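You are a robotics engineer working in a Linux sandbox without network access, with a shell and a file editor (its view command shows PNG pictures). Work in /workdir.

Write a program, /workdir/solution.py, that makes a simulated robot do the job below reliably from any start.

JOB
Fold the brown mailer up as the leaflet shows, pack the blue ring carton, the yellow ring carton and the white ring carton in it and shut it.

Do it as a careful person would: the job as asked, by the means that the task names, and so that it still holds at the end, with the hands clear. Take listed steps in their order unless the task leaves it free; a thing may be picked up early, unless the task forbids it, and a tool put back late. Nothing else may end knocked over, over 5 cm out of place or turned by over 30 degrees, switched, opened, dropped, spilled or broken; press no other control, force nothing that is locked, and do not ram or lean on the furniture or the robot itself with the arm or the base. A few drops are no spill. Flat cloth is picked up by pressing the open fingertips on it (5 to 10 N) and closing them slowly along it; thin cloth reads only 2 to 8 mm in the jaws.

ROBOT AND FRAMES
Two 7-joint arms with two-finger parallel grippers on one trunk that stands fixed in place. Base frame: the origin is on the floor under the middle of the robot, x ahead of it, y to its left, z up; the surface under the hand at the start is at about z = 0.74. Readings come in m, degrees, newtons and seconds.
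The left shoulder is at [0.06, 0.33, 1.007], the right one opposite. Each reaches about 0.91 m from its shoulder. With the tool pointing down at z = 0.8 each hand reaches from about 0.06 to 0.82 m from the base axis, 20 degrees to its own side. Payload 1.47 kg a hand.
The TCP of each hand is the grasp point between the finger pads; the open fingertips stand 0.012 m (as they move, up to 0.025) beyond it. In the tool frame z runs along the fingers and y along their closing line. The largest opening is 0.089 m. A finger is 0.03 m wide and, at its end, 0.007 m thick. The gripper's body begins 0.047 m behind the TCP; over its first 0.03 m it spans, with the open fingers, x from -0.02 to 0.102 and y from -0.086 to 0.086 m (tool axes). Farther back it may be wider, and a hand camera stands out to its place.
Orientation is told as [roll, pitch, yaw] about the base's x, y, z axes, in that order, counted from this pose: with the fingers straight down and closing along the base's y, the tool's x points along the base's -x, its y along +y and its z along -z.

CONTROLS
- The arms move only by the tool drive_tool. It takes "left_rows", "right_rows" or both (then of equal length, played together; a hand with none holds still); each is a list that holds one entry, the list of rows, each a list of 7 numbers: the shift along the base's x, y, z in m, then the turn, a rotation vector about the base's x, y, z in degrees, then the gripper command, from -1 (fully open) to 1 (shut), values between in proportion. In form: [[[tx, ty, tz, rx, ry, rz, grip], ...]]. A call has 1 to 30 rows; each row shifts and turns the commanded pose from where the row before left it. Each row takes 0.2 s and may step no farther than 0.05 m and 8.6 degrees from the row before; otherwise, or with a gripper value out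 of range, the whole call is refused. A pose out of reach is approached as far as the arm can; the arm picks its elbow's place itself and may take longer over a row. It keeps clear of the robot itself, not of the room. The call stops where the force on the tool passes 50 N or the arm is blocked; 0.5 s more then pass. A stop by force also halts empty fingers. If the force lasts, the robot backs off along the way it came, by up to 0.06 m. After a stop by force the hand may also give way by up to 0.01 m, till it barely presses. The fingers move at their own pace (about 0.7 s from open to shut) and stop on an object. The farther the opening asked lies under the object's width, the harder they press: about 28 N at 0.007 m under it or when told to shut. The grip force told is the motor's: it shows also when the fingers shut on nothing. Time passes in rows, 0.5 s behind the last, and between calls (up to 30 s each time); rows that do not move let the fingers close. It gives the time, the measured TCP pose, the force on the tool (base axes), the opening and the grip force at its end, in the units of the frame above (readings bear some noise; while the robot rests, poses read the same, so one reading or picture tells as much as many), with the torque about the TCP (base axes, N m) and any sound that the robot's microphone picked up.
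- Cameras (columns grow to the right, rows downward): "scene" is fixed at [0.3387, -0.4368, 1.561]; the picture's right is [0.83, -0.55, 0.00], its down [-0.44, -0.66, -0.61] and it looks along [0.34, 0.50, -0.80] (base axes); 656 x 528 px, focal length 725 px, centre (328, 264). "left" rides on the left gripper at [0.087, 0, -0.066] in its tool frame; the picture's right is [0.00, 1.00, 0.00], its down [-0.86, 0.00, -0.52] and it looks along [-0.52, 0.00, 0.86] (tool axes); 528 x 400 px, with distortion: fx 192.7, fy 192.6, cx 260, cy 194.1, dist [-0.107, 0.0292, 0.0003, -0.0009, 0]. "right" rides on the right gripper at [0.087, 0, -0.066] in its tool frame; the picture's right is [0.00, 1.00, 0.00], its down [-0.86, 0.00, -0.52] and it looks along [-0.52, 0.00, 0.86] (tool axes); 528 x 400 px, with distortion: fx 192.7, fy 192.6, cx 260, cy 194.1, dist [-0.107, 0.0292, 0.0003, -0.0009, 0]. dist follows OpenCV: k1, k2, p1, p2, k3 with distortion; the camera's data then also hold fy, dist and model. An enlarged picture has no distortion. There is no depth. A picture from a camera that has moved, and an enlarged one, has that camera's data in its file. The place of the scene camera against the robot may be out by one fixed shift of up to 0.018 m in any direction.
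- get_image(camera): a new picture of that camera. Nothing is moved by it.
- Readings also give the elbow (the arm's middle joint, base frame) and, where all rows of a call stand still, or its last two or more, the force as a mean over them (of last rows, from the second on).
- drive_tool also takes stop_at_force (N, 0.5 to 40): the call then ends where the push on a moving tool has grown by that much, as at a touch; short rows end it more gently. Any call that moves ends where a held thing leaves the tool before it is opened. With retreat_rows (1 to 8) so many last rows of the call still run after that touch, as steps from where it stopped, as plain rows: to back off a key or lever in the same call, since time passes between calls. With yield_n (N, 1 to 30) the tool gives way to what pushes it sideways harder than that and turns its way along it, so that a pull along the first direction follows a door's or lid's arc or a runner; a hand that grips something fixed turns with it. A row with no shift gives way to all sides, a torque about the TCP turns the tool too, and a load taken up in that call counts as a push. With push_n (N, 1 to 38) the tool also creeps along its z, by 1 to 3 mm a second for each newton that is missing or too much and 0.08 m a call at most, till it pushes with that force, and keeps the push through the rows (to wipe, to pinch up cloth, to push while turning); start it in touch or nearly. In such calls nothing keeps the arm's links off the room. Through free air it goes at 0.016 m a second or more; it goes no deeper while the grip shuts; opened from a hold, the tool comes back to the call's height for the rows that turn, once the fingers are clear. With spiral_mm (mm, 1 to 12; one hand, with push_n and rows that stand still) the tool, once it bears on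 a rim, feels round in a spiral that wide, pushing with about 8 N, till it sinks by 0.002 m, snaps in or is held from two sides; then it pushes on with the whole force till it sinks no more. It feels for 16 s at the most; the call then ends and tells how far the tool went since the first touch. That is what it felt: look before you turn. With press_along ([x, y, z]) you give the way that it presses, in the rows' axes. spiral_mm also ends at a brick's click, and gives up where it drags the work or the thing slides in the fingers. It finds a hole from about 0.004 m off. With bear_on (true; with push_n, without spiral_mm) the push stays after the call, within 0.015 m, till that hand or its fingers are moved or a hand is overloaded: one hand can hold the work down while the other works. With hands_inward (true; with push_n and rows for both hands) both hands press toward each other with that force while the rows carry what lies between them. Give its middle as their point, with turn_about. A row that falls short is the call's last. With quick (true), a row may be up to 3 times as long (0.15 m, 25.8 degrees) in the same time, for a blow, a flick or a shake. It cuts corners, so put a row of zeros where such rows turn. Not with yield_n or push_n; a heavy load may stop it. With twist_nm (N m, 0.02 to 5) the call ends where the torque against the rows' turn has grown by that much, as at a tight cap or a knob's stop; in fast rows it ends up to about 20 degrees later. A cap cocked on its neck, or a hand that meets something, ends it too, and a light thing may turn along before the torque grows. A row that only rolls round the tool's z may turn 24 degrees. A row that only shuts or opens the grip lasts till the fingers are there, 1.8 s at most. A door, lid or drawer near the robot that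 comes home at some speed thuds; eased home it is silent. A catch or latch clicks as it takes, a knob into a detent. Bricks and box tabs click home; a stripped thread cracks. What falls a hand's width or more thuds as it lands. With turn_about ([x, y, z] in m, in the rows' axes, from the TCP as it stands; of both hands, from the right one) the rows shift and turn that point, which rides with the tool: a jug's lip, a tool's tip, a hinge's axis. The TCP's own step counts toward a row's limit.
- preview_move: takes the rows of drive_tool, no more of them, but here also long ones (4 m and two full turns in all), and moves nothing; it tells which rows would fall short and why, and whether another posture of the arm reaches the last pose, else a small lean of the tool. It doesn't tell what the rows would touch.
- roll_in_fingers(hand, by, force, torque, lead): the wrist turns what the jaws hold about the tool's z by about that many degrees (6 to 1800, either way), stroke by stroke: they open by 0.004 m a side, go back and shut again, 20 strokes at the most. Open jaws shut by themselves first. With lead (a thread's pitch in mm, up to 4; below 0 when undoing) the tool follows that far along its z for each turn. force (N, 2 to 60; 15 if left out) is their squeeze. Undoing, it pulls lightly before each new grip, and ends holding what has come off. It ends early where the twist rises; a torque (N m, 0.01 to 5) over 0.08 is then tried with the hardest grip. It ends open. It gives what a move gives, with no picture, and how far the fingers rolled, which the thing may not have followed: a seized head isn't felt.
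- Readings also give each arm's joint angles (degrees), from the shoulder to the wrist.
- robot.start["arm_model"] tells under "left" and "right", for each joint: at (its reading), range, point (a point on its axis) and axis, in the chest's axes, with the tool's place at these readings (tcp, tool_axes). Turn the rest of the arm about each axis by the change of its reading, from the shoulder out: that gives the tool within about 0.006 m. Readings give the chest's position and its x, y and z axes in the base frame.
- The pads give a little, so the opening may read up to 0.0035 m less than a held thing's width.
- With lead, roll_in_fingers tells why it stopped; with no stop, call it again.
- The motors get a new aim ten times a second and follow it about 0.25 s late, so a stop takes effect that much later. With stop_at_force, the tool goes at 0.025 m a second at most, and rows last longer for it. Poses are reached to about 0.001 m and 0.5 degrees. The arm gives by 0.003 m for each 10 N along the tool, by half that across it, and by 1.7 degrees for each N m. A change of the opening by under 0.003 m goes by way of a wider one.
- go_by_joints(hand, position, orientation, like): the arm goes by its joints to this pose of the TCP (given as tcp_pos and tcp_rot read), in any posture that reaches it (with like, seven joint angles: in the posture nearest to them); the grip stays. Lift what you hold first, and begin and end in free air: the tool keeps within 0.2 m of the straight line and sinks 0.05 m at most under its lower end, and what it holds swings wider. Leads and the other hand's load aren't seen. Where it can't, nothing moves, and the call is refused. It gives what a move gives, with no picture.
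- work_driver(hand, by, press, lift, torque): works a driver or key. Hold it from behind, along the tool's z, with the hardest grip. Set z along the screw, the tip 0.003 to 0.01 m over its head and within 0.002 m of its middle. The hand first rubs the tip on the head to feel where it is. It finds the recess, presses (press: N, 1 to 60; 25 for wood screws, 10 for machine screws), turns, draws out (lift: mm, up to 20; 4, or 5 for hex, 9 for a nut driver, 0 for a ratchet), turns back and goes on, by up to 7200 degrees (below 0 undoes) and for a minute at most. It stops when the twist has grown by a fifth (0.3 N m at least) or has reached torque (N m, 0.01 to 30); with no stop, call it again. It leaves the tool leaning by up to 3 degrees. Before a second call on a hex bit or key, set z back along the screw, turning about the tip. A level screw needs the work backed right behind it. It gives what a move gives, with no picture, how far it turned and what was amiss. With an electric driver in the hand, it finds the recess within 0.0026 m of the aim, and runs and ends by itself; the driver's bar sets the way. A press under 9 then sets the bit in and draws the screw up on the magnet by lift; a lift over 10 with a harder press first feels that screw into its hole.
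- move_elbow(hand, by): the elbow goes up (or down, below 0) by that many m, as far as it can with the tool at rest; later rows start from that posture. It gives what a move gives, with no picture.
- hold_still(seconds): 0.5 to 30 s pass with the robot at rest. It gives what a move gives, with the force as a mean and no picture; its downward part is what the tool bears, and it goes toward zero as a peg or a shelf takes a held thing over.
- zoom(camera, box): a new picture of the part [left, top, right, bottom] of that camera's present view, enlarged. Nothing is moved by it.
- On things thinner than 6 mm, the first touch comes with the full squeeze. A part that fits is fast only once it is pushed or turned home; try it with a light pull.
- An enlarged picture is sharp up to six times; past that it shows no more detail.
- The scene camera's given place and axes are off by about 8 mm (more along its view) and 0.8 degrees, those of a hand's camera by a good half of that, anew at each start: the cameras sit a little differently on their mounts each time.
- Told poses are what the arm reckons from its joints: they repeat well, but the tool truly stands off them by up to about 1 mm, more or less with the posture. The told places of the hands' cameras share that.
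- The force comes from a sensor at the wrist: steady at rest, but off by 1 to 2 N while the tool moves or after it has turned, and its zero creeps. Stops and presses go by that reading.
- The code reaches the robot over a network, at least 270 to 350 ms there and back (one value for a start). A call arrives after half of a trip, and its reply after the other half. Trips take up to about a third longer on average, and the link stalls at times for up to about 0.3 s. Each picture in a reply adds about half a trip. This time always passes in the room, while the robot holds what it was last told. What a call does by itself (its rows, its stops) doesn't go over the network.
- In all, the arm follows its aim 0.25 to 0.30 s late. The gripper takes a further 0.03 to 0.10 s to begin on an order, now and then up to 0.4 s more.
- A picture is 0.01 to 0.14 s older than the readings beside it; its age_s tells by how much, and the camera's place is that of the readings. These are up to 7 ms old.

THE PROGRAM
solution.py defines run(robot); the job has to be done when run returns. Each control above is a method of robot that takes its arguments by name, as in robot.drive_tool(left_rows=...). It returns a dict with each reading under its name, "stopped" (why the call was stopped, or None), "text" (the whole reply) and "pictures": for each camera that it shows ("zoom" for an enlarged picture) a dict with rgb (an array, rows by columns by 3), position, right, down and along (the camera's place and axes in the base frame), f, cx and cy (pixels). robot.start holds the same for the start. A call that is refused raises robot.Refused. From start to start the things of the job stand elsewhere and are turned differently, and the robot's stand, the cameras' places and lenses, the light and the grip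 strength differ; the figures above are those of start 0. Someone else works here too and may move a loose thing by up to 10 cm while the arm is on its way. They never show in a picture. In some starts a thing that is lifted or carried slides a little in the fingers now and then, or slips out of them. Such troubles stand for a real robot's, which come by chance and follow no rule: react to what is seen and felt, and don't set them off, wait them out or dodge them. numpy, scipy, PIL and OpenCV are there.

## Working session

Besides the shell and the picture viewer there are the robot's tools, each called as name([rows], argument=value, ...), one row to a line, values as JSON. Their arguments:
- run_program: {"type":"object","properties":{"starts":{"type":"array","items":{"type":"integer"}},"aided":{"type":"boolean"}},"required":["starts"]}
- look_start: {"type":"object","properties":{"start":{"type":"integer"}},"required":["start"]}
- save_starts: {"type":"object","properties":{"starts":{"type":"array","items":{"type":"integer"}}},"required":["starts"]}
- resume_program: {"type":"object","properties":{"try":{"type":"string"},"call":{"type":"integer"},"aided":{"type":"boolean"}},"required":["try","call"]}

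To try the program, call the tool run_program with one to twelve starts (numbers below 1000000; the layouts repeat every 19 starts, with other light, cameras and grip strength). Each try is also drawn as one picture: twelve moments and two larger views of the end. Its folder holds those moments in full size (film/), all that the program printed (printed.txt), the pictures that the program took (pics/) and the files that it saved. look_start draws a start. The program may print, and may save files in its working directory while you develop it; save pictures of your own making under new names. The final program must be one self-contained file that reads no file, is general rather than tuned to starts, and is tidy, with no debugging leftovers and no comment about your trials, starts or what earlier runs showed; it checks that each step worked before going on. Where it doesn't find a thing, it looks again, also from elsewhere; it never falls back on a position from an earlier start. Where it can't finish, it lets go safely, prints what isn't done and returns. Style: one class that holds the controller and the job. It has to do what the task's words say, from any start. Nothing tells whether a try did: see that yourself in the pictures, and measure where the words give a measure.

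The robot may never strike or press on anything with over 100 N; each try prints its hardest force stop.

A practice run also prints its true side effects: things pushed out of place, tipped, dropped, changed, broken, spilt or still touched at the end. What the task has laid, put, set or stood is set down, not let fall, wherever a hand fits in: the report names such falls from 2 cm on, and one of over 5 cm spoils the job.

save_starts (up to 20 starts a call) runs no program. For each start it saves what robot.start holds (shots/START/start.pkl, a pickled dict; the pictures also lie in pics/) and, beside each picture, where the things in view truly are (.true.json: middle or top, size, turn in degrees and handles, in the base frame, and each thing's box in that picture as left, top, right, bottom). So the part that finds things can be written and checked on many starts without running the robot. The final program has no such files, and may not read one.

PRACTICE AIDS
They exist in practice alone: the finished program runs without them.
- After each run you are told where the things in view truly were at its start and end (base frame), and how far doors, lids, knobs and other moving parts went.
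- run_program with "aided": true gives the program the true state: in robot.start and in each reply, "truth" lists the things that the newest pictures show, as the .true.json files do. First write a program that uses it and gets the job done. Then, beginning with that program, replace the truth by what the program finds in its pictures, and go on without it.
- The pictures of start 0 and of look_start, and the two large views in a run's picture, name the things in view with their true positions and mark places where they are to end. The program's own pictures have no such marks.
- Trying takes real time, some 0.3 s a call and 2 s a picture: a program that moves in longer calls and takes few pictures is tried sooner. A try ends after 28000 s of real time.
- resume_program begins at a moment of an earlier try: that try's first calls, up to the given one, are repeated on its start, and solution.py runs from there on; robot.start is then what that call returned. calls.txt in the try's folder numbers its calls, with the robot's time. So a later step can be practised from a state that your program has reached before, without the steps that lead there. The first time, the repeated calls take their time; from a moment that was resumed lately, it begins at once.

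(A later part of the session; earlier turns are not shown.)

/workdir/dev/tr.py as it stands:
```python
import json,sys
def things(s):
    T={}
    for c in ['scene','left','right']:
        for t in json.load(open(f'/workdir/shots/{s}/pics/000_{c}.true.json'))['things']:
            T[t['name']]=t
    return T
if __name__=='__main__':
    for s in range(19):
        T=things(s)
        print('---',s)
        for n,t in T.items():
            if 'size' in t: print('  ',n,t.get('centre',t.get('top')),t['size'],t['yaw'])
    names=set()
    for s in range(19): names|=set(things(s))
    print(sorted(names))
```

```bash
cd /workdir/dev; ls -la . p; cat mk.sh; cat p/head.py
```

```text
.:
total 152
drwxr-xr-x 3 agent agent  4096 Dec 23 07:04 .
drwxr-xr-x 8 agent agent  4096 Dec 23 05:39 ..
-rw-r--r-- 1 agent agent  2396 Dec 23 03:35 base.py
-rw-r--r-- 1 agent agent   854 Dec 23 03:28 cam.py
-rw-r--r-- 1 agent agent   905 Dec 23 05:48 e1.py
-rw-r--r-- 1 agent agent  1280 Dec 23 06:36 e2.py
-rw-r--r-- 1 agent agent  2704 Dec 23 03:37 exp.py
-rw-r--r-- 1 agent agent 30220 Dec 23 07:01 first_success.py
-rw-r--r-- 1 agent agent  1224 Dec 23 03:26 geo.py
-rw-r--r-- 1 agent agent  1093 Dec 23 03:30 gripview.py
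-rwxr-xr-x 1 agent agent   146 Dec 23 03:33 log.sh
-rw-r--r-- 1 agent agent   481 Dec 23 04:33 main.py
-rw-r--r-- 1 agent agent   260 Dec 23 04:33 main2.py
-rw-r--r-- 1 agent agent   724 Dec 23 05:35 main3.py
-rw-r--r-- 1 agent agent   363 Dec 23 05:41 main4.py
-rw-r--r-- 1 agent agent   204 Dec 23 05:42 main5.py
-rw-r--r-- 1 agent agent  1514 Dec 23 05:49 main6.py
-rw-r--r-- 1 agent agent  1226 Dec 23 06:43 main7.py
-rwxr-xr-x 1 agent agent   165 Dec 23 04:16 mk.sh
-rw-r--r-- 1 agent agent   690 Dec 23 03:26 mont.py
-rw-r--r-- 1 agent agent   699 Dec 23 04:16 off.py
drwxr-xr-x 2 agent agent  4096 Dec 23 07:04 p
-rw-r--r-- 1 agent agent 17299 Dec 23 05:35 sim.py
-rw-r--r-- 1 agent agent   597 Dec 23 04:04 top.py
-rw-r--r-- 1 agent agent   508 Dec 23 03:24 tr.py
-rw-r--r-- 1 agent agent  1763 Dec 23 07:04 vt.py
-rw-r--r-- 1 agent agent   576 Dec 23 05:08 wide.py

p:
total 60
drwxr-xr-x 2 agent agent  4096 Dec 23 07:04 .
drwxr-xr-x 3 agent agent  4096 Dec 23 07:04 ..
-rw-r--r-- 1 agent agent  8013 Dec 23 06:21 core.py
-rw-r--r-- 1 agent agent  3878 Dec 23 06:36 dbg.py
-rw-r--r-- 1 agent agent 11217 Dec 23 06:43 fold.py
-rw-r--r-- 1 agent agent 11402 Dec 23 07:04 head.py
-rw-r--r-- 1 agent agent  5886 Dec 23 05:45 lid.py
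-rw-r--r-- 1 agent agent  4774 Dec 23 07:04 see.py
#!/bin/bash
# usage: mk.sh file...  (parts in dev/p) ; stdin = last part
cd /workdir; (for f in "$@"; do cat dev/p/$f.py; done; cat dev/p/dbg.py; cat) > solution.py
"""Fold a mailer from its blank, pack three ring cartons in it and shut it.

Lengths are in mm, angles in degrees.
A place is (x, y, turn) on the table. The mailer's own axes start at the middle of its base:
X to the right, Y toward the lid, Z up; at turn 0 the lid points away from the robot.
A pose of a hand is (x, y, z of the fingertips, yaw, lean toward x, lean toward y, opening).
"""
import itertools
import re
from types import SimpleNamespace

import cv2
import numpy as np
from scipy.ndimage import map_coordinates
from scipy.optimize import least_squares
from scipy.spatial.transform import Rotation

HANDS = ("left", "right")
SHOULDERS = {"left": (60, 330), "right": (60, -330)}
DOWN = np.diag([-1.0, 1, -1])
OPEN = 89.0
CARD = 3.0
CARTON_LIES = ((38, 60, 28), (28, 60, 38), (28, 38, 60))


def both_sides(half):
    return half + [(-x, y) for x, y in reversed(half)]


def die_line():
    """For each (panel, side): its parent, how far out its crease lies, which way it extends, and its outline."""
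    base, front, back, lid = ("base", 0), ("front", 0), ("back", 0), ("lid", 0)
    panels = {
        base: (None, 0, (0, 1), both_sides([(95.8, -57.4), (95.8, 57.4)])),
        front: (base, 57.4, (0, -1), both_sides([(4, -102.5), (10.5, -112.2), (93.7, -112.2), (93.7, -57.4)])),
        back: (base, 57.4, (0, 1), both_sides([(93.7, 57.4), (93.7, 112.7)])),
        lid: (back, 112.7, (0, 1), both_sides([(85, 112.7), (85, 224.2)])),
        ("flap", 0): (lid, 224.2, (0, 1), both_sides([(80, 224.2), (80, 254), (77, 264), (70, 271), (60, 273.5)])),
    }
    ear = np.array([(92.6, 60.2), (142, 60.2), (146.2, 64.3), (146.2, 95), (121, 108.8), (92.6, 110.5)])
    wing = np.array([(84.4, 115.8), (91.5, 116.3), (107, 128), (126, 154.5), (130.8, 164), (130.8, 202.5), (84.4, 218)])
    outer = np.array([(95.8, -58.9), (151.5, -58.9), (151.5, 58.9), (95.8, 58.9)])
    top = np.array([(150.8, -55), (157.6, -55), (157.6, 55), (150.8, 55)])
    inner = np.array(both_sides([(55, 157.6), (52, 211), (41, 211), (41, 213.7), (19, 213.7), (19, 211)]))[:, ::-1]
    for side in (-1, 1):
        panels["front ear", side] = (front, 92.6, (side, 0), ear * (side, -1))
        panels["back ear", side] = (back, 92.6, (side, 0), ear * (side, 1))
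        panels["wing", side] = (lid, 84.4, (side, 0), wing * (side, 1))
        panels["outer", side] = (base, 95.8, (side, 0), outer * (side, 1))
        panels["top", side] = (("outer", side), 150.8, (side, 0), top * (side, 1))
        panels["inner", side] = (("top", side), 157.6, (side, 0), inner * (side, 1))
    return panels


PANELS = die_line()


def wrap(degrees, period=360):
    return (degrees + period / 2) % period - period / 2


def polar(radius, degrees):
    return radius * np.array([np.cos(np.radians(degrees)), np.sin(np.radians(degrees))])


def rotation(axis, degrees):
    return Rotation.from_rotvec(np.radians(degrees) * np.asarray(axis, float)).as_matrix()


def placed(points, places, table):
    """Base-frame positions of a thing's own points, for one place or an array of places."""
    points, places = np.asarray(points, float), np.asarray(places, float)
    x, y, turn = (places[..., i].reshape(places.shape[:-1] + (1,) * (points.ndim - 1)) for i in range(3))
    sin, cos = np.sin(np.radians(turn)), np.cos(np.radians(turn))
    right, ahead, up = np.moveaxis(points, -1, 0)
    return np.stack(np.broadcast_arrays(x + sin * right + cos * ahead, y - cos * right + sin * ahead, table + up), -1)


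def beads(outline, spacing):
    """Points strung along a closed outline, its corners among them."""
    sides = zip(np.asarray(outline, float), np.roll(outline, -1, 0))
    return np.vstack([np.linspace(a, b, int(np.linalg.norm(b - a) / spacing) + 1, endpoint=False) for a, b in sides])


def folded(folds, spacing=7):
    """Outline and normal of each panel of a mailer whose creases are bent by these angles."""
    frames, shape = {None: (np.eye(3), np.array([0, 0, CARD / 2]))}, {}
    for name, (parent, distance, (x, y), outline) in PANELS.items():
        (axes, origin), crease = frames[parent], distance * np.array([x, y, 0])
        bent = axes @ rotation([y, -x, 0], folds.get(name, 0))
        frames[name] = bent, origin + (axes - bent) @ crease
        shape[name] = beads(outline, spacing) @ bent[:, :2].T + frames[name][1], bent[:, 2]
    return shape


def search(score, middle, spans, steps, rounds=3):
    """The best place on a grid that is refined round by round, and its score."""
    spans, steps = np.array(spans, float), np.array(steps, float)
    for _ in range(rounds):
        ticks = (np.arange(-(span // step), span // step + 1) * step for span, step in zip(spans, steps))
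        grid = middle + np.array(list(itertools.product(*ticks)))
        scores = np.concatenate([score(part) for part in np.array_split(grid, len(grid) // 1000 + 1)])
        middle, spans, steps = grid[scores.argmax()], 1.4 * steps, steps / 3
    return middle, scores.max()


def make_view(picture):
    """A hand camera's picture, white-balanced on its grey parts, with maps of where it shows brown card."""
    rgb = cv2.GaussianBlur(picture["rgb"].astype(np.float32), (0, 0), 0.7) + 2
    red, green, blue = np.moveaxis(rgb, -1, 0)
    grey = (abs(np.log(red / blue)) < 0.38) & (abs(np.log(green ** 2 / red / blue)) < 0.25) & (green > 35)
    rgb /= np.median(rgb[grey] / green[grey, None], axis=0) * np.median(green[grey])
    red, green, blue = np.moveaxis(rgb, -1, 0)
    hue = np.clip((red / green - 0.98) / 0.05, 0, 1) * np.clip((blue / red - 0.22) / 0.1, 0, 1)
    brown = hue * np.clip((red / blue - 1.25) / 0.3, 0, 1)
    hidden = cv2.dilate(((green < 0.42) & (brown < 0.3)).astype(np.uint8), np.ones((3, 3), np.uint8))
    return SimpleNamespace(
        rgb=rgb, card=hue * np.maximum(red - blue, 0), brown=2 * brown - 1,
        hidden=cv2.morphologyEx(hidden, cv2.MORPH_OPEN, np.ones((9, 9), np.uint8)) > 0,
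        position=1000 * np.array(picture["position"]), axes=np.column_stack([picture[k] for k in ("right", "down", "along")]),
        focus=np.array([picture["f"], picture.get("fy", picture["f"])]), centre=np.array([picture["cx"], picture["cy"]]) - 0.5,
        lens=picture.get("dist", np.zeros(5)), error=np.zeros(6))


def project(view, points):
    """Pixels of base-frame points; view.error is the camera's shift and turn on its mount."""
    local = ((points - view.position) @ view.axes - view.error[:3]) @ rotation(view.error[3:], 1)
    x, y = (np.clip(local[..., i] / np.maximum(local[..., 2], 1e-3), -4, 4) for i in (0, 1))
    (k1, k2, p1, p2, k3), r = view.lens, x * x + y * y
    radial = 1 + r * (k1 + r * (k2 + r * k3))
    bent = x * radial + 2 * p1 * x * y + p2 * (r + 2 * x * x), y * radial + 2 * p2 * x * y + p1 * (r + 2 * y * y)
    return np.stack(bent, -1) * view.focus + view.centre


def sample(image, pixels, outside=0.0):
    if image.ndim == 3:
        return np.stack([sample(image[..., i], pixels, outside) for i in range(3)], -1)
    return map_coordinates(image.astype(np.float32), np.moveaxis(pixels[..., ::-1], -1, 0), order=1, cval=outside)


def silhouette(view, outlines):
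    mask = np.zeros(view.card.shape, np.uint8)
    for outline in outlines:
        cv2.fillPoly(mask, [np.round(16 * project(view, outline)).astype(np.int32)], 1, shift=4)
    return mask


def match_edges(view, shape, panels, place, table, reach):
    """Pair points of these panels' outlines with the nearest border of brown card, up to reach pixels off.

    Gives the points (mailer's axes), their normals and the borders' offsets in the picture, and how many were sought.
    """
    mask = silhouette(view, [placed(outline, place, table) for outline, _ in shape.values()])
    starts = np.vstack([shape[name][0] for name in panels])
    ends = np.vstack([np.roll(shape[name][0], -1, 0) for name in panels])
    faces = np.vstack([np.tile(CARD / 2 * shape[name][1], (len(shape[name][0]), 1)) for name in panels])
    points = (starts + ends) / 2
    pixels, ahead, raised = (project(view, placed(p, place, table)) for p in (points, ends, points + faces))
    normals = (ahead - pixels)[:, ::-1] * (1, -1) / np.linalg.norm(ahead - pixels + 1e-9, axis=1)[:, None]
    normals *= np.where(sample(mask, pixels + 3 * normals) > 0.5, -1, 1)[:, None]
    points += faces * np.sign(((raised - pixels) * normals).sum(1))[:, None]
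    sought = (sample(mask, pixels - 3 * normals) > 0.5) & (sample(mask, pixels + 2 * normals, 1) < 0.5)
    sought &= (sample(mask | view.hidden, pixels + 6 * normals, 1) < 0.5) & (sample(view.hidden, pixels - 3 * normals, 1) < 0.5)
    offsets = np.arange(-reach - 2, reach + 2.1, 0.5)
    lines = pixels[:, None] + offsets[:, None] * normals[:, None]
    card = sample(view.card, lines, np.nan)
    drop, offsets = np.nan_to_num(card[:, :-8] - card[:, 8:]), offsets[4:-4]
    best = (drop * (1 - 0.3 * abs(offsets) / reach)).argmax(1)
    rows = np.arange(len(best))
    found = sought & (drop[rows, best] > 0.08) & (drop[rows, best] > 0.5 * card[rows, best])
    weights = np.maximum(drop - 0.6 * drop[rows, best, None], 1e-9) * (abs(offsets - offsets[best, None]) < 4)
    borders = (pixels * normals).sum(1) + (weights * offsets).sum(1) / weights.sum(1)
    return points[found], normals[found], borders[found], sought.sum()


def carton_score(view, size, places, floor):
    """How clearly the edges of a carton of this size show at each of the places."""
    corners = np.array([(-1, -1, 2), (1, -1, 2), (1, 1, 2), (-1, 1, 2)]) * size / 2
    edges = corners[:, None] + np.linspace(0.12, 0.88, 6)[:, None] * (np.roll(corners, -1, 0) - corners)[:, None]
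    outward = np.array([(0, -1, 0), (1, 0, 0), (0, 1, 0), (-1, 0, 0)])[:, None]
    gap = outward * np.linalg.norm(view.position - [*places[0, :2], floor]) / 150
    steps = []
    for level in (edges, edges * (1, 1, 0)):
        inside, outside = (placed(level + sign * gap, places, floor) for sign in (-1, 1))
        change = sample(view.rgb, project(view, inside), np.nan) - sample(view.rgb, project(view, outside), np.nan)
        steps.append(np.sqrt(np.minimum(np.linalg.norm(np.nan_to_num(change).mean(2), axis=2), 0.5) / 0.5))
    facing = ((view.position - outside) * (outside - inside)).sum(3).mean(2) / np.linalg.norm(gap[0]) > 15
    return np.where(facing, 0.7 * np.maximum(*steps) + 0.3 * np.minimum(*steps), steps[0]).mean(1)


def tool_axes(pose):
    return rotation([-pose[5], pose[4], 0], 1) @ rotation([0, 0, 1], pose[3]) @ DOWN


def pose_from(tip, axes, like):
    """The pose with these tool axes; its yaw is counted on from that of like, whose opening it keeps."""
    up = -axes[:, 2]
    lean = np.degrees(up[:2] / np.sinc(np.arccos(min(up[2], 1)) / np.pi))
    level = rotation([lean[1], -lean[0], 0], 1) @ axes
    return np.r_[tip, like[3] + wrap(np.degrees(np.arctan2(-level[1, 0], -level[0, 0])) - like[3]), lean, like[6]]


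def tip_length(opening):
    """How far the fingertips stand beyond the TCP."""
    return np.sqrt(55.0 ** 2 - (opening / 2 - 9) ** 2) - 30


def tcp_of(pose):
    return pose[:3] - tool_axes(pose)[:, 2] * tip_length(pose[6])


def row_between(start, end):
    turn = Rotation.from_matrix(tool_axes(end) @ tool_axes(start).T).as_rotvec(degrees=True)
    return np.r_[(tcp_of(end) - tcp_of(start)) / 1000, turn, np.clip(1 - 2 * end[6] / OPEN, -1, 1)].tolist()


def above(pose, height):
    return pose + [0, 0, height, 0, 0, 0, 0]
```

```bash
cd /workdir/dev; cat p/see.py; cat vt.py
```

```text
    # ---- Seeing ----

    def view_of(self, hand, picture):
        view = make_view(picture)
        view.hand, view.error = hand, self.camera_error[hand]
        pose = self.measured(hand)
        palm = project(view, tcp_of(pose) + tool_axes(pose) @ (27, 0, -44))
        view.hidden[max(int(palm[1]), 0):] = True
        view.brown[view.hidden] = 0
        return view

    def look(self, hands=HANDS):
        return [self.view_of(hand, self.robot.get_image(camera=hand)["pictures"][hand]) for hand in hands]

    def top_view(self, view, xs, ys, height=0):
        """The colours of a level grid above the table; NaN where the camera can't see it."""
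        pixels = project(view, np.stack(np.broadcast_arrays(xs[:, None], ys, self.table + height), -1))
        return np.where(sample(view.hidden, pixels, 1)[..., None] > 0, np.nan, sample(view.rgb, pixels, np.nan))

    def find_table_edge(self, views):
        """The x at which the coloured floor gives way to the grey table."""
        xs, ys = np.arange(150.0, 650), np.arange(-300.0, 500, 5)
        votes = 0
        for view in views:
            tint = np.log(self.top_view(view, xs, ys)).std(2)
            votes = votes + np.nan_to_num(np.clip(tint[:-6], 0.04, 0.14) - np.clip(tint[6:], 0.04, 0.14)).sum(1)
        if votes.max() < 1:
            raise RuntimeError("the table's edge is not in view")
        self.edge = xs[3 + votes.argmax()]

    def search_mailer(self, views, middle, spans):
        """The place at which the mailer's panels lie most fully on brown."""
        outlines = [outline for outline, _ in folded(self.folds, 60).values()]
        points = np.vstack([0.9 * outline + 0.1 * outline.mean(0) for outline in outlines])

        def score(places):
            return sum(sample(view.brown, project(view, placed(points, places, self.table))).mean(1) for view in views)

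        return search(score, middle, spans, (22, 22, 10))[0]

    def fit_mailer(self, views, place, calibrate=False):
        """Fit the outlines of the mailer's firm panels to the views; gives the place and the share of them that fits."""
        shape = folded(self.folds)
        hands = HANDS if calibrate else ()
        values = np.r_[place, np.zeros(6 * len(hands))]

        def misfits(values):
            for view in views if calibrate else ():
                view.error = values[3:].reshape(-1, 6)[hands.index(view.hand)]
            return np.concatenate([(project(view, placed(points, values[:3], self.table)) * normals).sum(1) - borders
                                   for view, (points, normals, borders, _) in zip(views, matches)])

        for reach in (14, 10, 6, 4, 3):
            matches = [match_edges(view, shape, self.firm, values[:3], self.table, reach) for view in views]
            if sum(len(match[0]) for match in matches) < 25:
                return place, 0
            values = least_squares(lambda v: np.r_[misfits(v), v[3:] * np.tile((0.2, 0.2, 0.2, 2, 2, 2), len(hands))],
                                   values, loss="cauchy", f_scale=reach / 4).x
        return np.r_[values[:2], wrap(values[2])], (abs(misfits(values)) < 1.5).sum() / sum(match[3] for match in matches)

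    def carton_spots(self, view, colour):
        """Middles of carton-sized patches of this colour on the table."""
        xs, ys = self.edge + np.arange(0.0, 480, 3), np.arange(-620.0, 680, 3)
        top = self.top_view(view, xs, ys, 22)
        red, green, blue = np.moveaxis(np.nan_to_num(top, nan=1), -1, 0)
        masks = {"blue": blue > 1.7 * red, "yellow": (red > 3 * blue) & (green > 0.65 * red) & (red > 0.6)}
        if colour == "white":
            around = cv2.medianBlur(np.clip(80 * green, 0, 255).astype(np.uint8), 41) / 80
            others = cv2.dilate((masks["blue"] | masks["yellow"]).astype(np.uint8), np.ones((13, 13), np.uint8))
            masks["white"] = (np.minimum(red, blue) > 1.2 * around) & (others == 0)
        mask = cv2.morphologyEx(masks[colour].astype(np.uint8), cv2.MORPH_CLOSE, np.ones((11, 11), np.uint8))
        _, _, stats, middles = cv2.connectedComponentsWithStats(mask)
        return [(xs[0] + 3 * row, ys[0] + 3 * column) for (column, row), stat in zip(middles[1:], stats[1:])
                if stat[4] > 50 and max(stat[2:4]) < 45]

    def fit_carton(self, view, spot):
        """The carton that shows best near this spot: its place, its size as it lies, and how clearly it shows."""
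        fits = []
        for size in CARTON_LIES:
            place, score = search(lambda places: carton_score(view, size, places, self.table), (*spot, 0), (21, 21, 90), (3, 3, 7.5))
            fits.append(SimpleNamespace(place=place, size=size, score=score - 0.06 * CARTON_LIES.index(size)))
        return max(fits, key=lambda fit: fit.score)
import sys,pickle,time,os; sys.path.insert(0,'/workdir/dev')
from tr import things
EDGE=[390,240,390,440,440,390,440,440,490,390,440,390,440,440,440,440,390,390,440]
exec(open('/workdir/dev/p/head.py').read()+'''
class V:
    def __init__(s,st):
        s.reading=st; s.table=740.; s.folds={}; s.firm=list(PANELS); s.camera_error={h:np.zeros(6) for h in HANDS}
    def measured(s,h):
        axes=Rotation.from_euler("xyz",s.reading[h+"_tcp_rot"],degrees=True).as_matrix()@DOWN
        return pose_from(1000*np.array(s.reading[h+"_tcp_pos"])+axes[:,2]*tip_length(OPEN),axes,np.r_[np.zeros(6),OPEN])
'''+open('/workdir/dev/p/see.py').read())
def load(n):
    st=pickle.load(open(f'/workdir/shots/{n}/start.pkl','rb')); s=V(st); return s,[s.view_of(h,st['pictures'][h]) for h in HANDS],things(n)
tp=lambda t:np.array([t['centre'][0]*1000,t['centre'][1]*1000,t['yaw']+90])
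if __name__=='__main__':
  np.set_printoptions(precision=1,suppress=True,linewidth=200)
  for n in range(int(sys.argv[1]),int(sys.argv[2])):
    s,vs,T=load(n); t=time.time(); s.find_table_edge(vs); e0=s.edge
    p0=s.search_mailer(vs,(s.edge+200,0,0),(200,350,180)); p,q=s.fit_mailer(vs,p0,True); s.find_table_edge(vs); m=tp(T['brown mailer'])
    o=f'{n} edge {e0-EDGE[n%19]:.0f} {s.edge-EDGE[n%19]:.0f} {wrap(p0-m)} {wrap(p-m)} q{q:.2f} {time.time()-t:.0f}s'
    for c in ('blue','yellow','white'):
        m=tp(T[c+' ring carton']); o+=' |'+c[0]
        for v in vs:
            for sp in s.carton_spots(v,c):
                f=s.fit_carton(v,sp); d=np.linalg.norm((f.place-m)[:2]); o+=f' {v.hand[0]}{f.score:.2f}:'+(f'{d:.0f}/{wrap(f.place[2]-m[2],180):.0f}'+'*'*CARTON_LIES.index(f.size) if d<40 else f'X({sp[0]-s.edge:.0f},{sp[1]:.0f})')
    print(o,f'{time.time()-t:.0f}s',flush=True)
```

```bash
cd /workdir/dev; cat p/core.py; cat p/dbg.py
```

```text
import re

import cv2
import numpy as np
from scipy.spatial.transform import Rotation

HANDS = ("left", "right")
OPEN = 89.0
CARD = 3.0
DOWN = np.diag([-1.0, 1, -1])


def turn_about(axis, degrees):
    return Rotation.from_rotvec(np.radians(degrees) * np.asarray(axis, float)).as_matrix()


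def tool_axes(yaw, lean):
    """Axes of a tool that points down, turned by yaw, its top leaning toward lean (degrees)."""
    return turn_about([-lean[1], lean[0], 0], 1) @ turn_about([0, 0, 1], yaw) @ DOWN


def pose_from(tip, axes, like):
    """The pose with these tool axes; its yaw is counted on from that of like, whose opening it keeps."""
    up = -axes[:, 2]
    lean = np.degrees(up[:2] / np.sinc(np.arccos(min(up[2], 1)) / np.pi))
    level = turn_about([lean[1], -lean[0], 0], 1) @ axes
    return np.r_[tip, like[3] + wrap(np.degrees(np.arctan2(-level[1, 0], -level[0, 0])) - like[3]), lean, like[6]]


def wrap(degrees, period=360):
    return (degrees + period / 2) % period - period / 2


def tip_length(opening):
    """How far the fingertips stand beyond the TCP."""
    return np.sqrt(55.0 ** 2 - (opening / 2 - 9) ** 2) - 30


def polar(radius, degrees):
    return radius * np.array([np.cos(np.radians(degrees)), np.sin(np.radians(degrees))])


class Trouble(Exception):
    pass


class Job:
    def __init__(self, robot):
        self.robot = robot
        self.reading = robot.start
        self.table = 740.0
        self.place = np.zeros(3)
        self.side = 1
        self.carrying = False
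        self.aim = {"left": np.array([0, 0, 0, 140.0, 0, 0, OPEN]), "right": np.array([0, 0, 0, -140.0, 0, 0, OPEN])}
        for hand in HANDS:
            self.aim[hand] = self.measured(hand)

    def measured(self, hand):
        axes = Rotation.from_euler("xyz", self.reading[hand + "_tcp_rot"], degrees=True).as_matrix() @ DOWN
        tip = 1000 * np.array(self.reading[hand + "_tcp_pos"]) + axes[:, 2] * tip_length(self.aim[hand][6])
        return pose_from(tip, axes, self.aim[hand])

    def force(self, hand):
        return np.array(self.reading[hand + "_contact_force"])

    def opening(self, hand):
        return 1000 * self.reading[hand + "_gripper_width"]

    @staticmethod
    def row(a, b):
        axes = [tool_axes(p[3], p[4:6]) for p in (a, b)]
        tcp = [p[:3] - r[:, 2] * tip_length(p[6]) for p, r in zip((a, b), axes)]
        turn = Rotation.from_matrix(axes[1] @ axes[0].T).as_rotvec(degrees=True)
        return np.r_[(tcp[1] - tcp[0]) / 1000, turn, np.clip(1 - 2 * b[6] / OPEN, -1, 1)]

    def move(self, ways, step=35, rest=0, **options):
        ways = {hand: np.atleast_2d(ways.get(hand, self.aim[hand])) for hand in HANDS}
        tracks = {hand: [self.aim[hand]] for hand in HANDS}
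        for leg in range(max(map(len, ways.values()))):
            ends = {h: (tracks[h][-1], ways[h][min(leg, len(ways[h]) - 1)]) for h in HANDS}
            count = max(max(np.linalg.norm((b - a)[:3]) / step, np.linalg.norm((b - a)[3:6]) / 7.5) for a, b in ends.values())
            if leg and all(np.allclose(a, b) for a, b in ends.values()):
                continue
            for hand, (a, b) in ends.items():
                tracks[hand] += [np.r_[p[:6], b[6]] for p in np.linspace(a, b, int(max(count - 1e-6, 0)) + 2)[1:]]
        for track in tracks.values():
            track += [track[-1]] * rest
        for first in range(0, len(tracks["left"]) - 1, 30):
            part = {hand: tracks[hand][first:first + 31] for hand in HANDS}
            rows = {h + "_rows": [[self.row(a, b).tolist() for a, b in zip(p, p[1:])]] for h, p in part.items()}
            self.reading = self.robot.drive_tool(**rows, **options)
            self.aim = {hand: part[hand][-1] for hand in HANDS}
            stopped = self.reading["stopped"] or next((k for k in self.reading if "out of reach" in k), None)
            if stopped:
                row = first + int((re.findall(r"row (\d+)", stopped) or [1])[0])
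                self.aim = {hand: tracks[hand][row] for hand in HANDS}
                self.settle()
                if "left the tool" in stopped and not self.carrying:
                    self.say('lost hold')
                    return self.move({hand: tracks[hand][row:] for hand in HANDS}, 1.2 * step, rest, **options)
                if "as was asked" not in stopped:
                    raise Trouble(stopped)
                return True
        return False

    def settle(self, hands=HANDS):
        """Count further moves from where the free hands really are."""
        for hand in hands:
            self.aim[hand] = self.measured(hand)

    def shifted(self, hand, by=(0, 0, 0), opening=None):
        aim = self.aim[hand]
        return np.r_[aim[:3] + by, aim[3:6], aim[6] if opening is None else opening]

    @property
    def worker(self):
        return HANDS[self.side > 0]

    @property
    def holder(self):
        return HANDS[self.side < 0]

    def along(self, vector):
        return turn_about([0, 0, 1], self.place[2] - 90) @ (np.asarray(vector, float) * [self.side, 1, 1])

    def pose(self, point, yaw=0, lean=(0, 0), opening=0, at=(0, 0, 0)):
        yaw, lean = self.side * yaw + self.place[2], self.along([*lean, 0])[:2]
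        tip = np.r_[self.place[:2], self.table] + self.along(point) - tool_axes(yaw, lean) @ (np.array(at) * [1, self.side, 1])
        return np.r_[tip, yaw, lean, opening]

    def turned(self, pose, pivot, axis, degrees):
        """A pose swung about a line of the mailer."""
        turn, pivot = turn_about(self.along(axis), self.side * degrees), self.pose(pivot)[:3]
        return pose_from(pivot + turn @ (pose[:3] - pivot), turn @ tool_axes(pose[3], pose[4:6]), pose)

    @staticmethod
    def above(pose, height):
        return pose + [0, 0, height, 0, 0, 0, 0]

    def home(self, hand):
        """A free spot beside the mailer, where the hand can turn round."""
        spot = np.r_[self.place[:2], self.table] + (-30, 200 if hand == "left" else -200, 140)
        return np.r_[spot, self.aim[hand][3], 0, 0, self.aim[hand][6]]

    def swing(self, hand, goal):
        """Go to a pose by the joints, into the posture with the elbow up."""
        axes = tool_axes(goal[3], goal[4:6])
        tcp = goal[:3] - axes[:, 2] * tip_length(self.aim[hand][6])
        mirror = 1 if hand == "right" else -1
        bearing = np.degrees(np.arctan2(mirror * tcp[1] + 330, tcp[0] - 60))
        self.reading = self.robot.go_by_joints(
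            hand=hand, position=(tcp / 1000).tolist(),
            orientation=Rotation.from_matrix(axes @ DOWN).as_euler("xyz", degrees=True).tolist(),
            like=[bearing, 0, 0, 130, 0, 50, float(np.clip(bearing - 180 - mirror * goal[3], -170, 170))])
        self.aim[hand] = np.r_[goal[:6], self.aim[hand][6]]
        if self.reading["stopped"]:
            self.aim[hand] = self.measured(hand)
            raise Trouble(self.reading["stopped"])

    def travel(self, goals, height=90):
        raised = lambda pose: self.above(pose, max(0, self.table + height - pose[2]))
        turning = [hand for hand, goal in goals.items() if abs(goal[3] - self.aim[hand][3]) > 60]
        if turning:
            self.move({hand: [raised(self.aim[hand]), self.home(hand)] for hand in turning})
        for hand in turning:
            self.swing(hand, np.r_[self.aim[hand][:3], goals[hand][3], 0, 0])
        self.move({hand: [raised(self.aim[hand]), raised(goal), goal] for hand, goal in goals.items()})

    def press(self, hand, gap, push=22, aside=(0, 0, 0)):
        zero, touch = self.force(hand), self.shifted(hand, np.add(aside, (0, 0, -gap)))
        inward = np.array([60, 330 if hand == "left" else -330]) - touch[:2]
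        give = np.r_[0.15 * inward / np.linalg.norm(inward), -1 / 2.3, 0, 0, 0, 0]
        self.move({hand: [touch, touch + push * give]}, step=4, rest=2)
        error = self.force(hand) - zero - [0, 0, push]
        if np.abs(error).max() > 2.5:
            self.move({hand: self.shifted(hand, np.clip(error / 2.5, -4, 4))}, step=3, rest=2)

SH={'front wall':'F','back wall':'B','lid':'lid','tuck flap':'tuck'}
for sd in ('left','right'):
    for a,b_ in (('front ear','fe'),('back ear','be'),('outer wall','o'),('wall top','t'),('inner wall','i'),('lid wing','w')): SH[sd+' '+a]=sd[0].upper()+b_
class Dbg:
    def begin(s,keep=False):
        s.log=open('log.txt','w'); s.known={}; s.fake=type(s.robot).__name__=='Sim'; s.shown={}; s.sc=(s.robot.start.get('pictures') or {}).get('scene')
        for h in HANDS:
            s.aim[h][6]=0 if s.opening(h)<1 or s.reading.get(h+'_grasp_force',0)>10 else round(s.opening(h)); s.aim[h]=s.measured(h)
        if not s.fake:
            real=s.robot; rec=open('rec.txt','w')
            class W:
                def __getattr__(w,n): return getattr(real,n)
                def drive_tool(w,**k): return w.rec(real.drive_tool(**k))
                def go_by_joints(w,**k): return w.rec(real.go_by_joints(**k))
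                def rec(w,r):
                    print(repr([[list(map(float,r[h+x])) for x in ('_tcp_pos','_tcp_rot','_joint angles')] for h in HANDS]),file=rec,flush=True); s.n+=1; return r
            s.robot=W()
        s.n=0
    def resume(s,side,**yaws):
        s.side=side; s.place=s.true_place()
        for h,y in yaws.items(): s.aim[h][3]=y; s.aim[h]=s.measured(h)
    def things(s):
        t=s.reading.get('truth') or []
        if isinstance(t,dict): t=t['things']
        return {x['name']:x for x in t}
    def true_place(s):
        m=s.things()['brown mailer']; return np.array([m['centre'][0]*1000,m['centre'][1]*1000,(m['yaw']+270)%360-180])
    def say(s,tag,hs=None,pic=False,**view):
        if pic==2 and not s.fake: s.shot()
        T=s.things(); f=lambda v,d=0:'('+' '.join(f'{x:.{d}f}' for x in v)+')'; M=turn_about([0,0,1],s.place[2]-90); o=np.r_[s.place[:2],s.table]
        t=f"{tag} t{s.reading['time_s']:.0f} "
        for h in hs or HANDS:
            t+=h[0].upper()+f((s.measured(h)[:3]-o)@M)+'f'+f(s.force(h)@M)+(f"w{s.opening(h):.1f} " if 1<s.opening(h)<88 else ' ')
        m=T.get('brown mailer')
        if m: t+='M'+f((np.array(m['centre'])*1000-o)@M,1)+f"{(s.true_place()[2]-s.place[2]+180)%360-180:.1f}/{m['tilt']:.0f} "
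        for k,v in SH.items():
            if 'brown mailer '+k in T:
                a=T['brown mailer '+k]['now']
                if abs(a-s.shown.get(v,0))>0.9: t+=f'{v}={a:.0f} '; s.shown[v]=a
        for l in s.reading.get('text','').split('\n'):
            if 'sound' in l or 'click' in l or 'thud' in l: t+=' ['+l[:80]+']'
        for k in s.reading:
            if k not in s.known:
                s.known[k]=1
                if not k.startswith(('left_','right_','chest','time_s','text','stopped','pictures','truth')): t+=f' <{k[:60]}:{str(s.reading[k])[:60]}>'
        if s.fake:
            if s.robot.notes: t+=' !'+' '.join(f'{k}={v:.0f}' for k,v in s.robot.notes.items()); s.robot.notes={}
            if pic: s.robot.snap(tag,**view)
        print(t,file=s.log,flush=True)
    def shot(s,P=(0,0,60),w=0.24):
        if s.sc is None: s.sc=s.robot.get_image(camera='scene')['pictures']['scene']
        c=s.sc; d=(np.r_[s.place[:2],s.table]+s.along(P))/1000-c['position']; z=d@c['along']
        w=min(320,w*c['f']/z); u=np.clip([c['cx']+c['f']*(d@c['right'])/z,c['cy']+c['f']*(d@c['down'])/z],[w,w*0.8],[656-w,528-w*0.8])
        r=s.robot.zoom(camera='scene',box=[int(u[0]-w),int(u[1]-w*0.8),int(u[0]+w),int(u[1]+w*0.8)])
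        if r.get('truth'): s.reading['truth']=list(s.reading.get('truth') or [])+list(r['truth'])
def run(robot):
    import traceback
    if 'left_tcp_pos' not in robot.start: robot.start=robot.hold_still(seconds=0.5)
    s=Dev(robot); s.begin()
    try: s.main()
    except Exception as e:
        print('EXC',[(f.name,f.lineno) for f in traceback.extract_tb(e.__traceback__)[1:]],repr(e)[:300],file=s.log); s.say('end',pic=2)
    s.log.flush()
    return s
```

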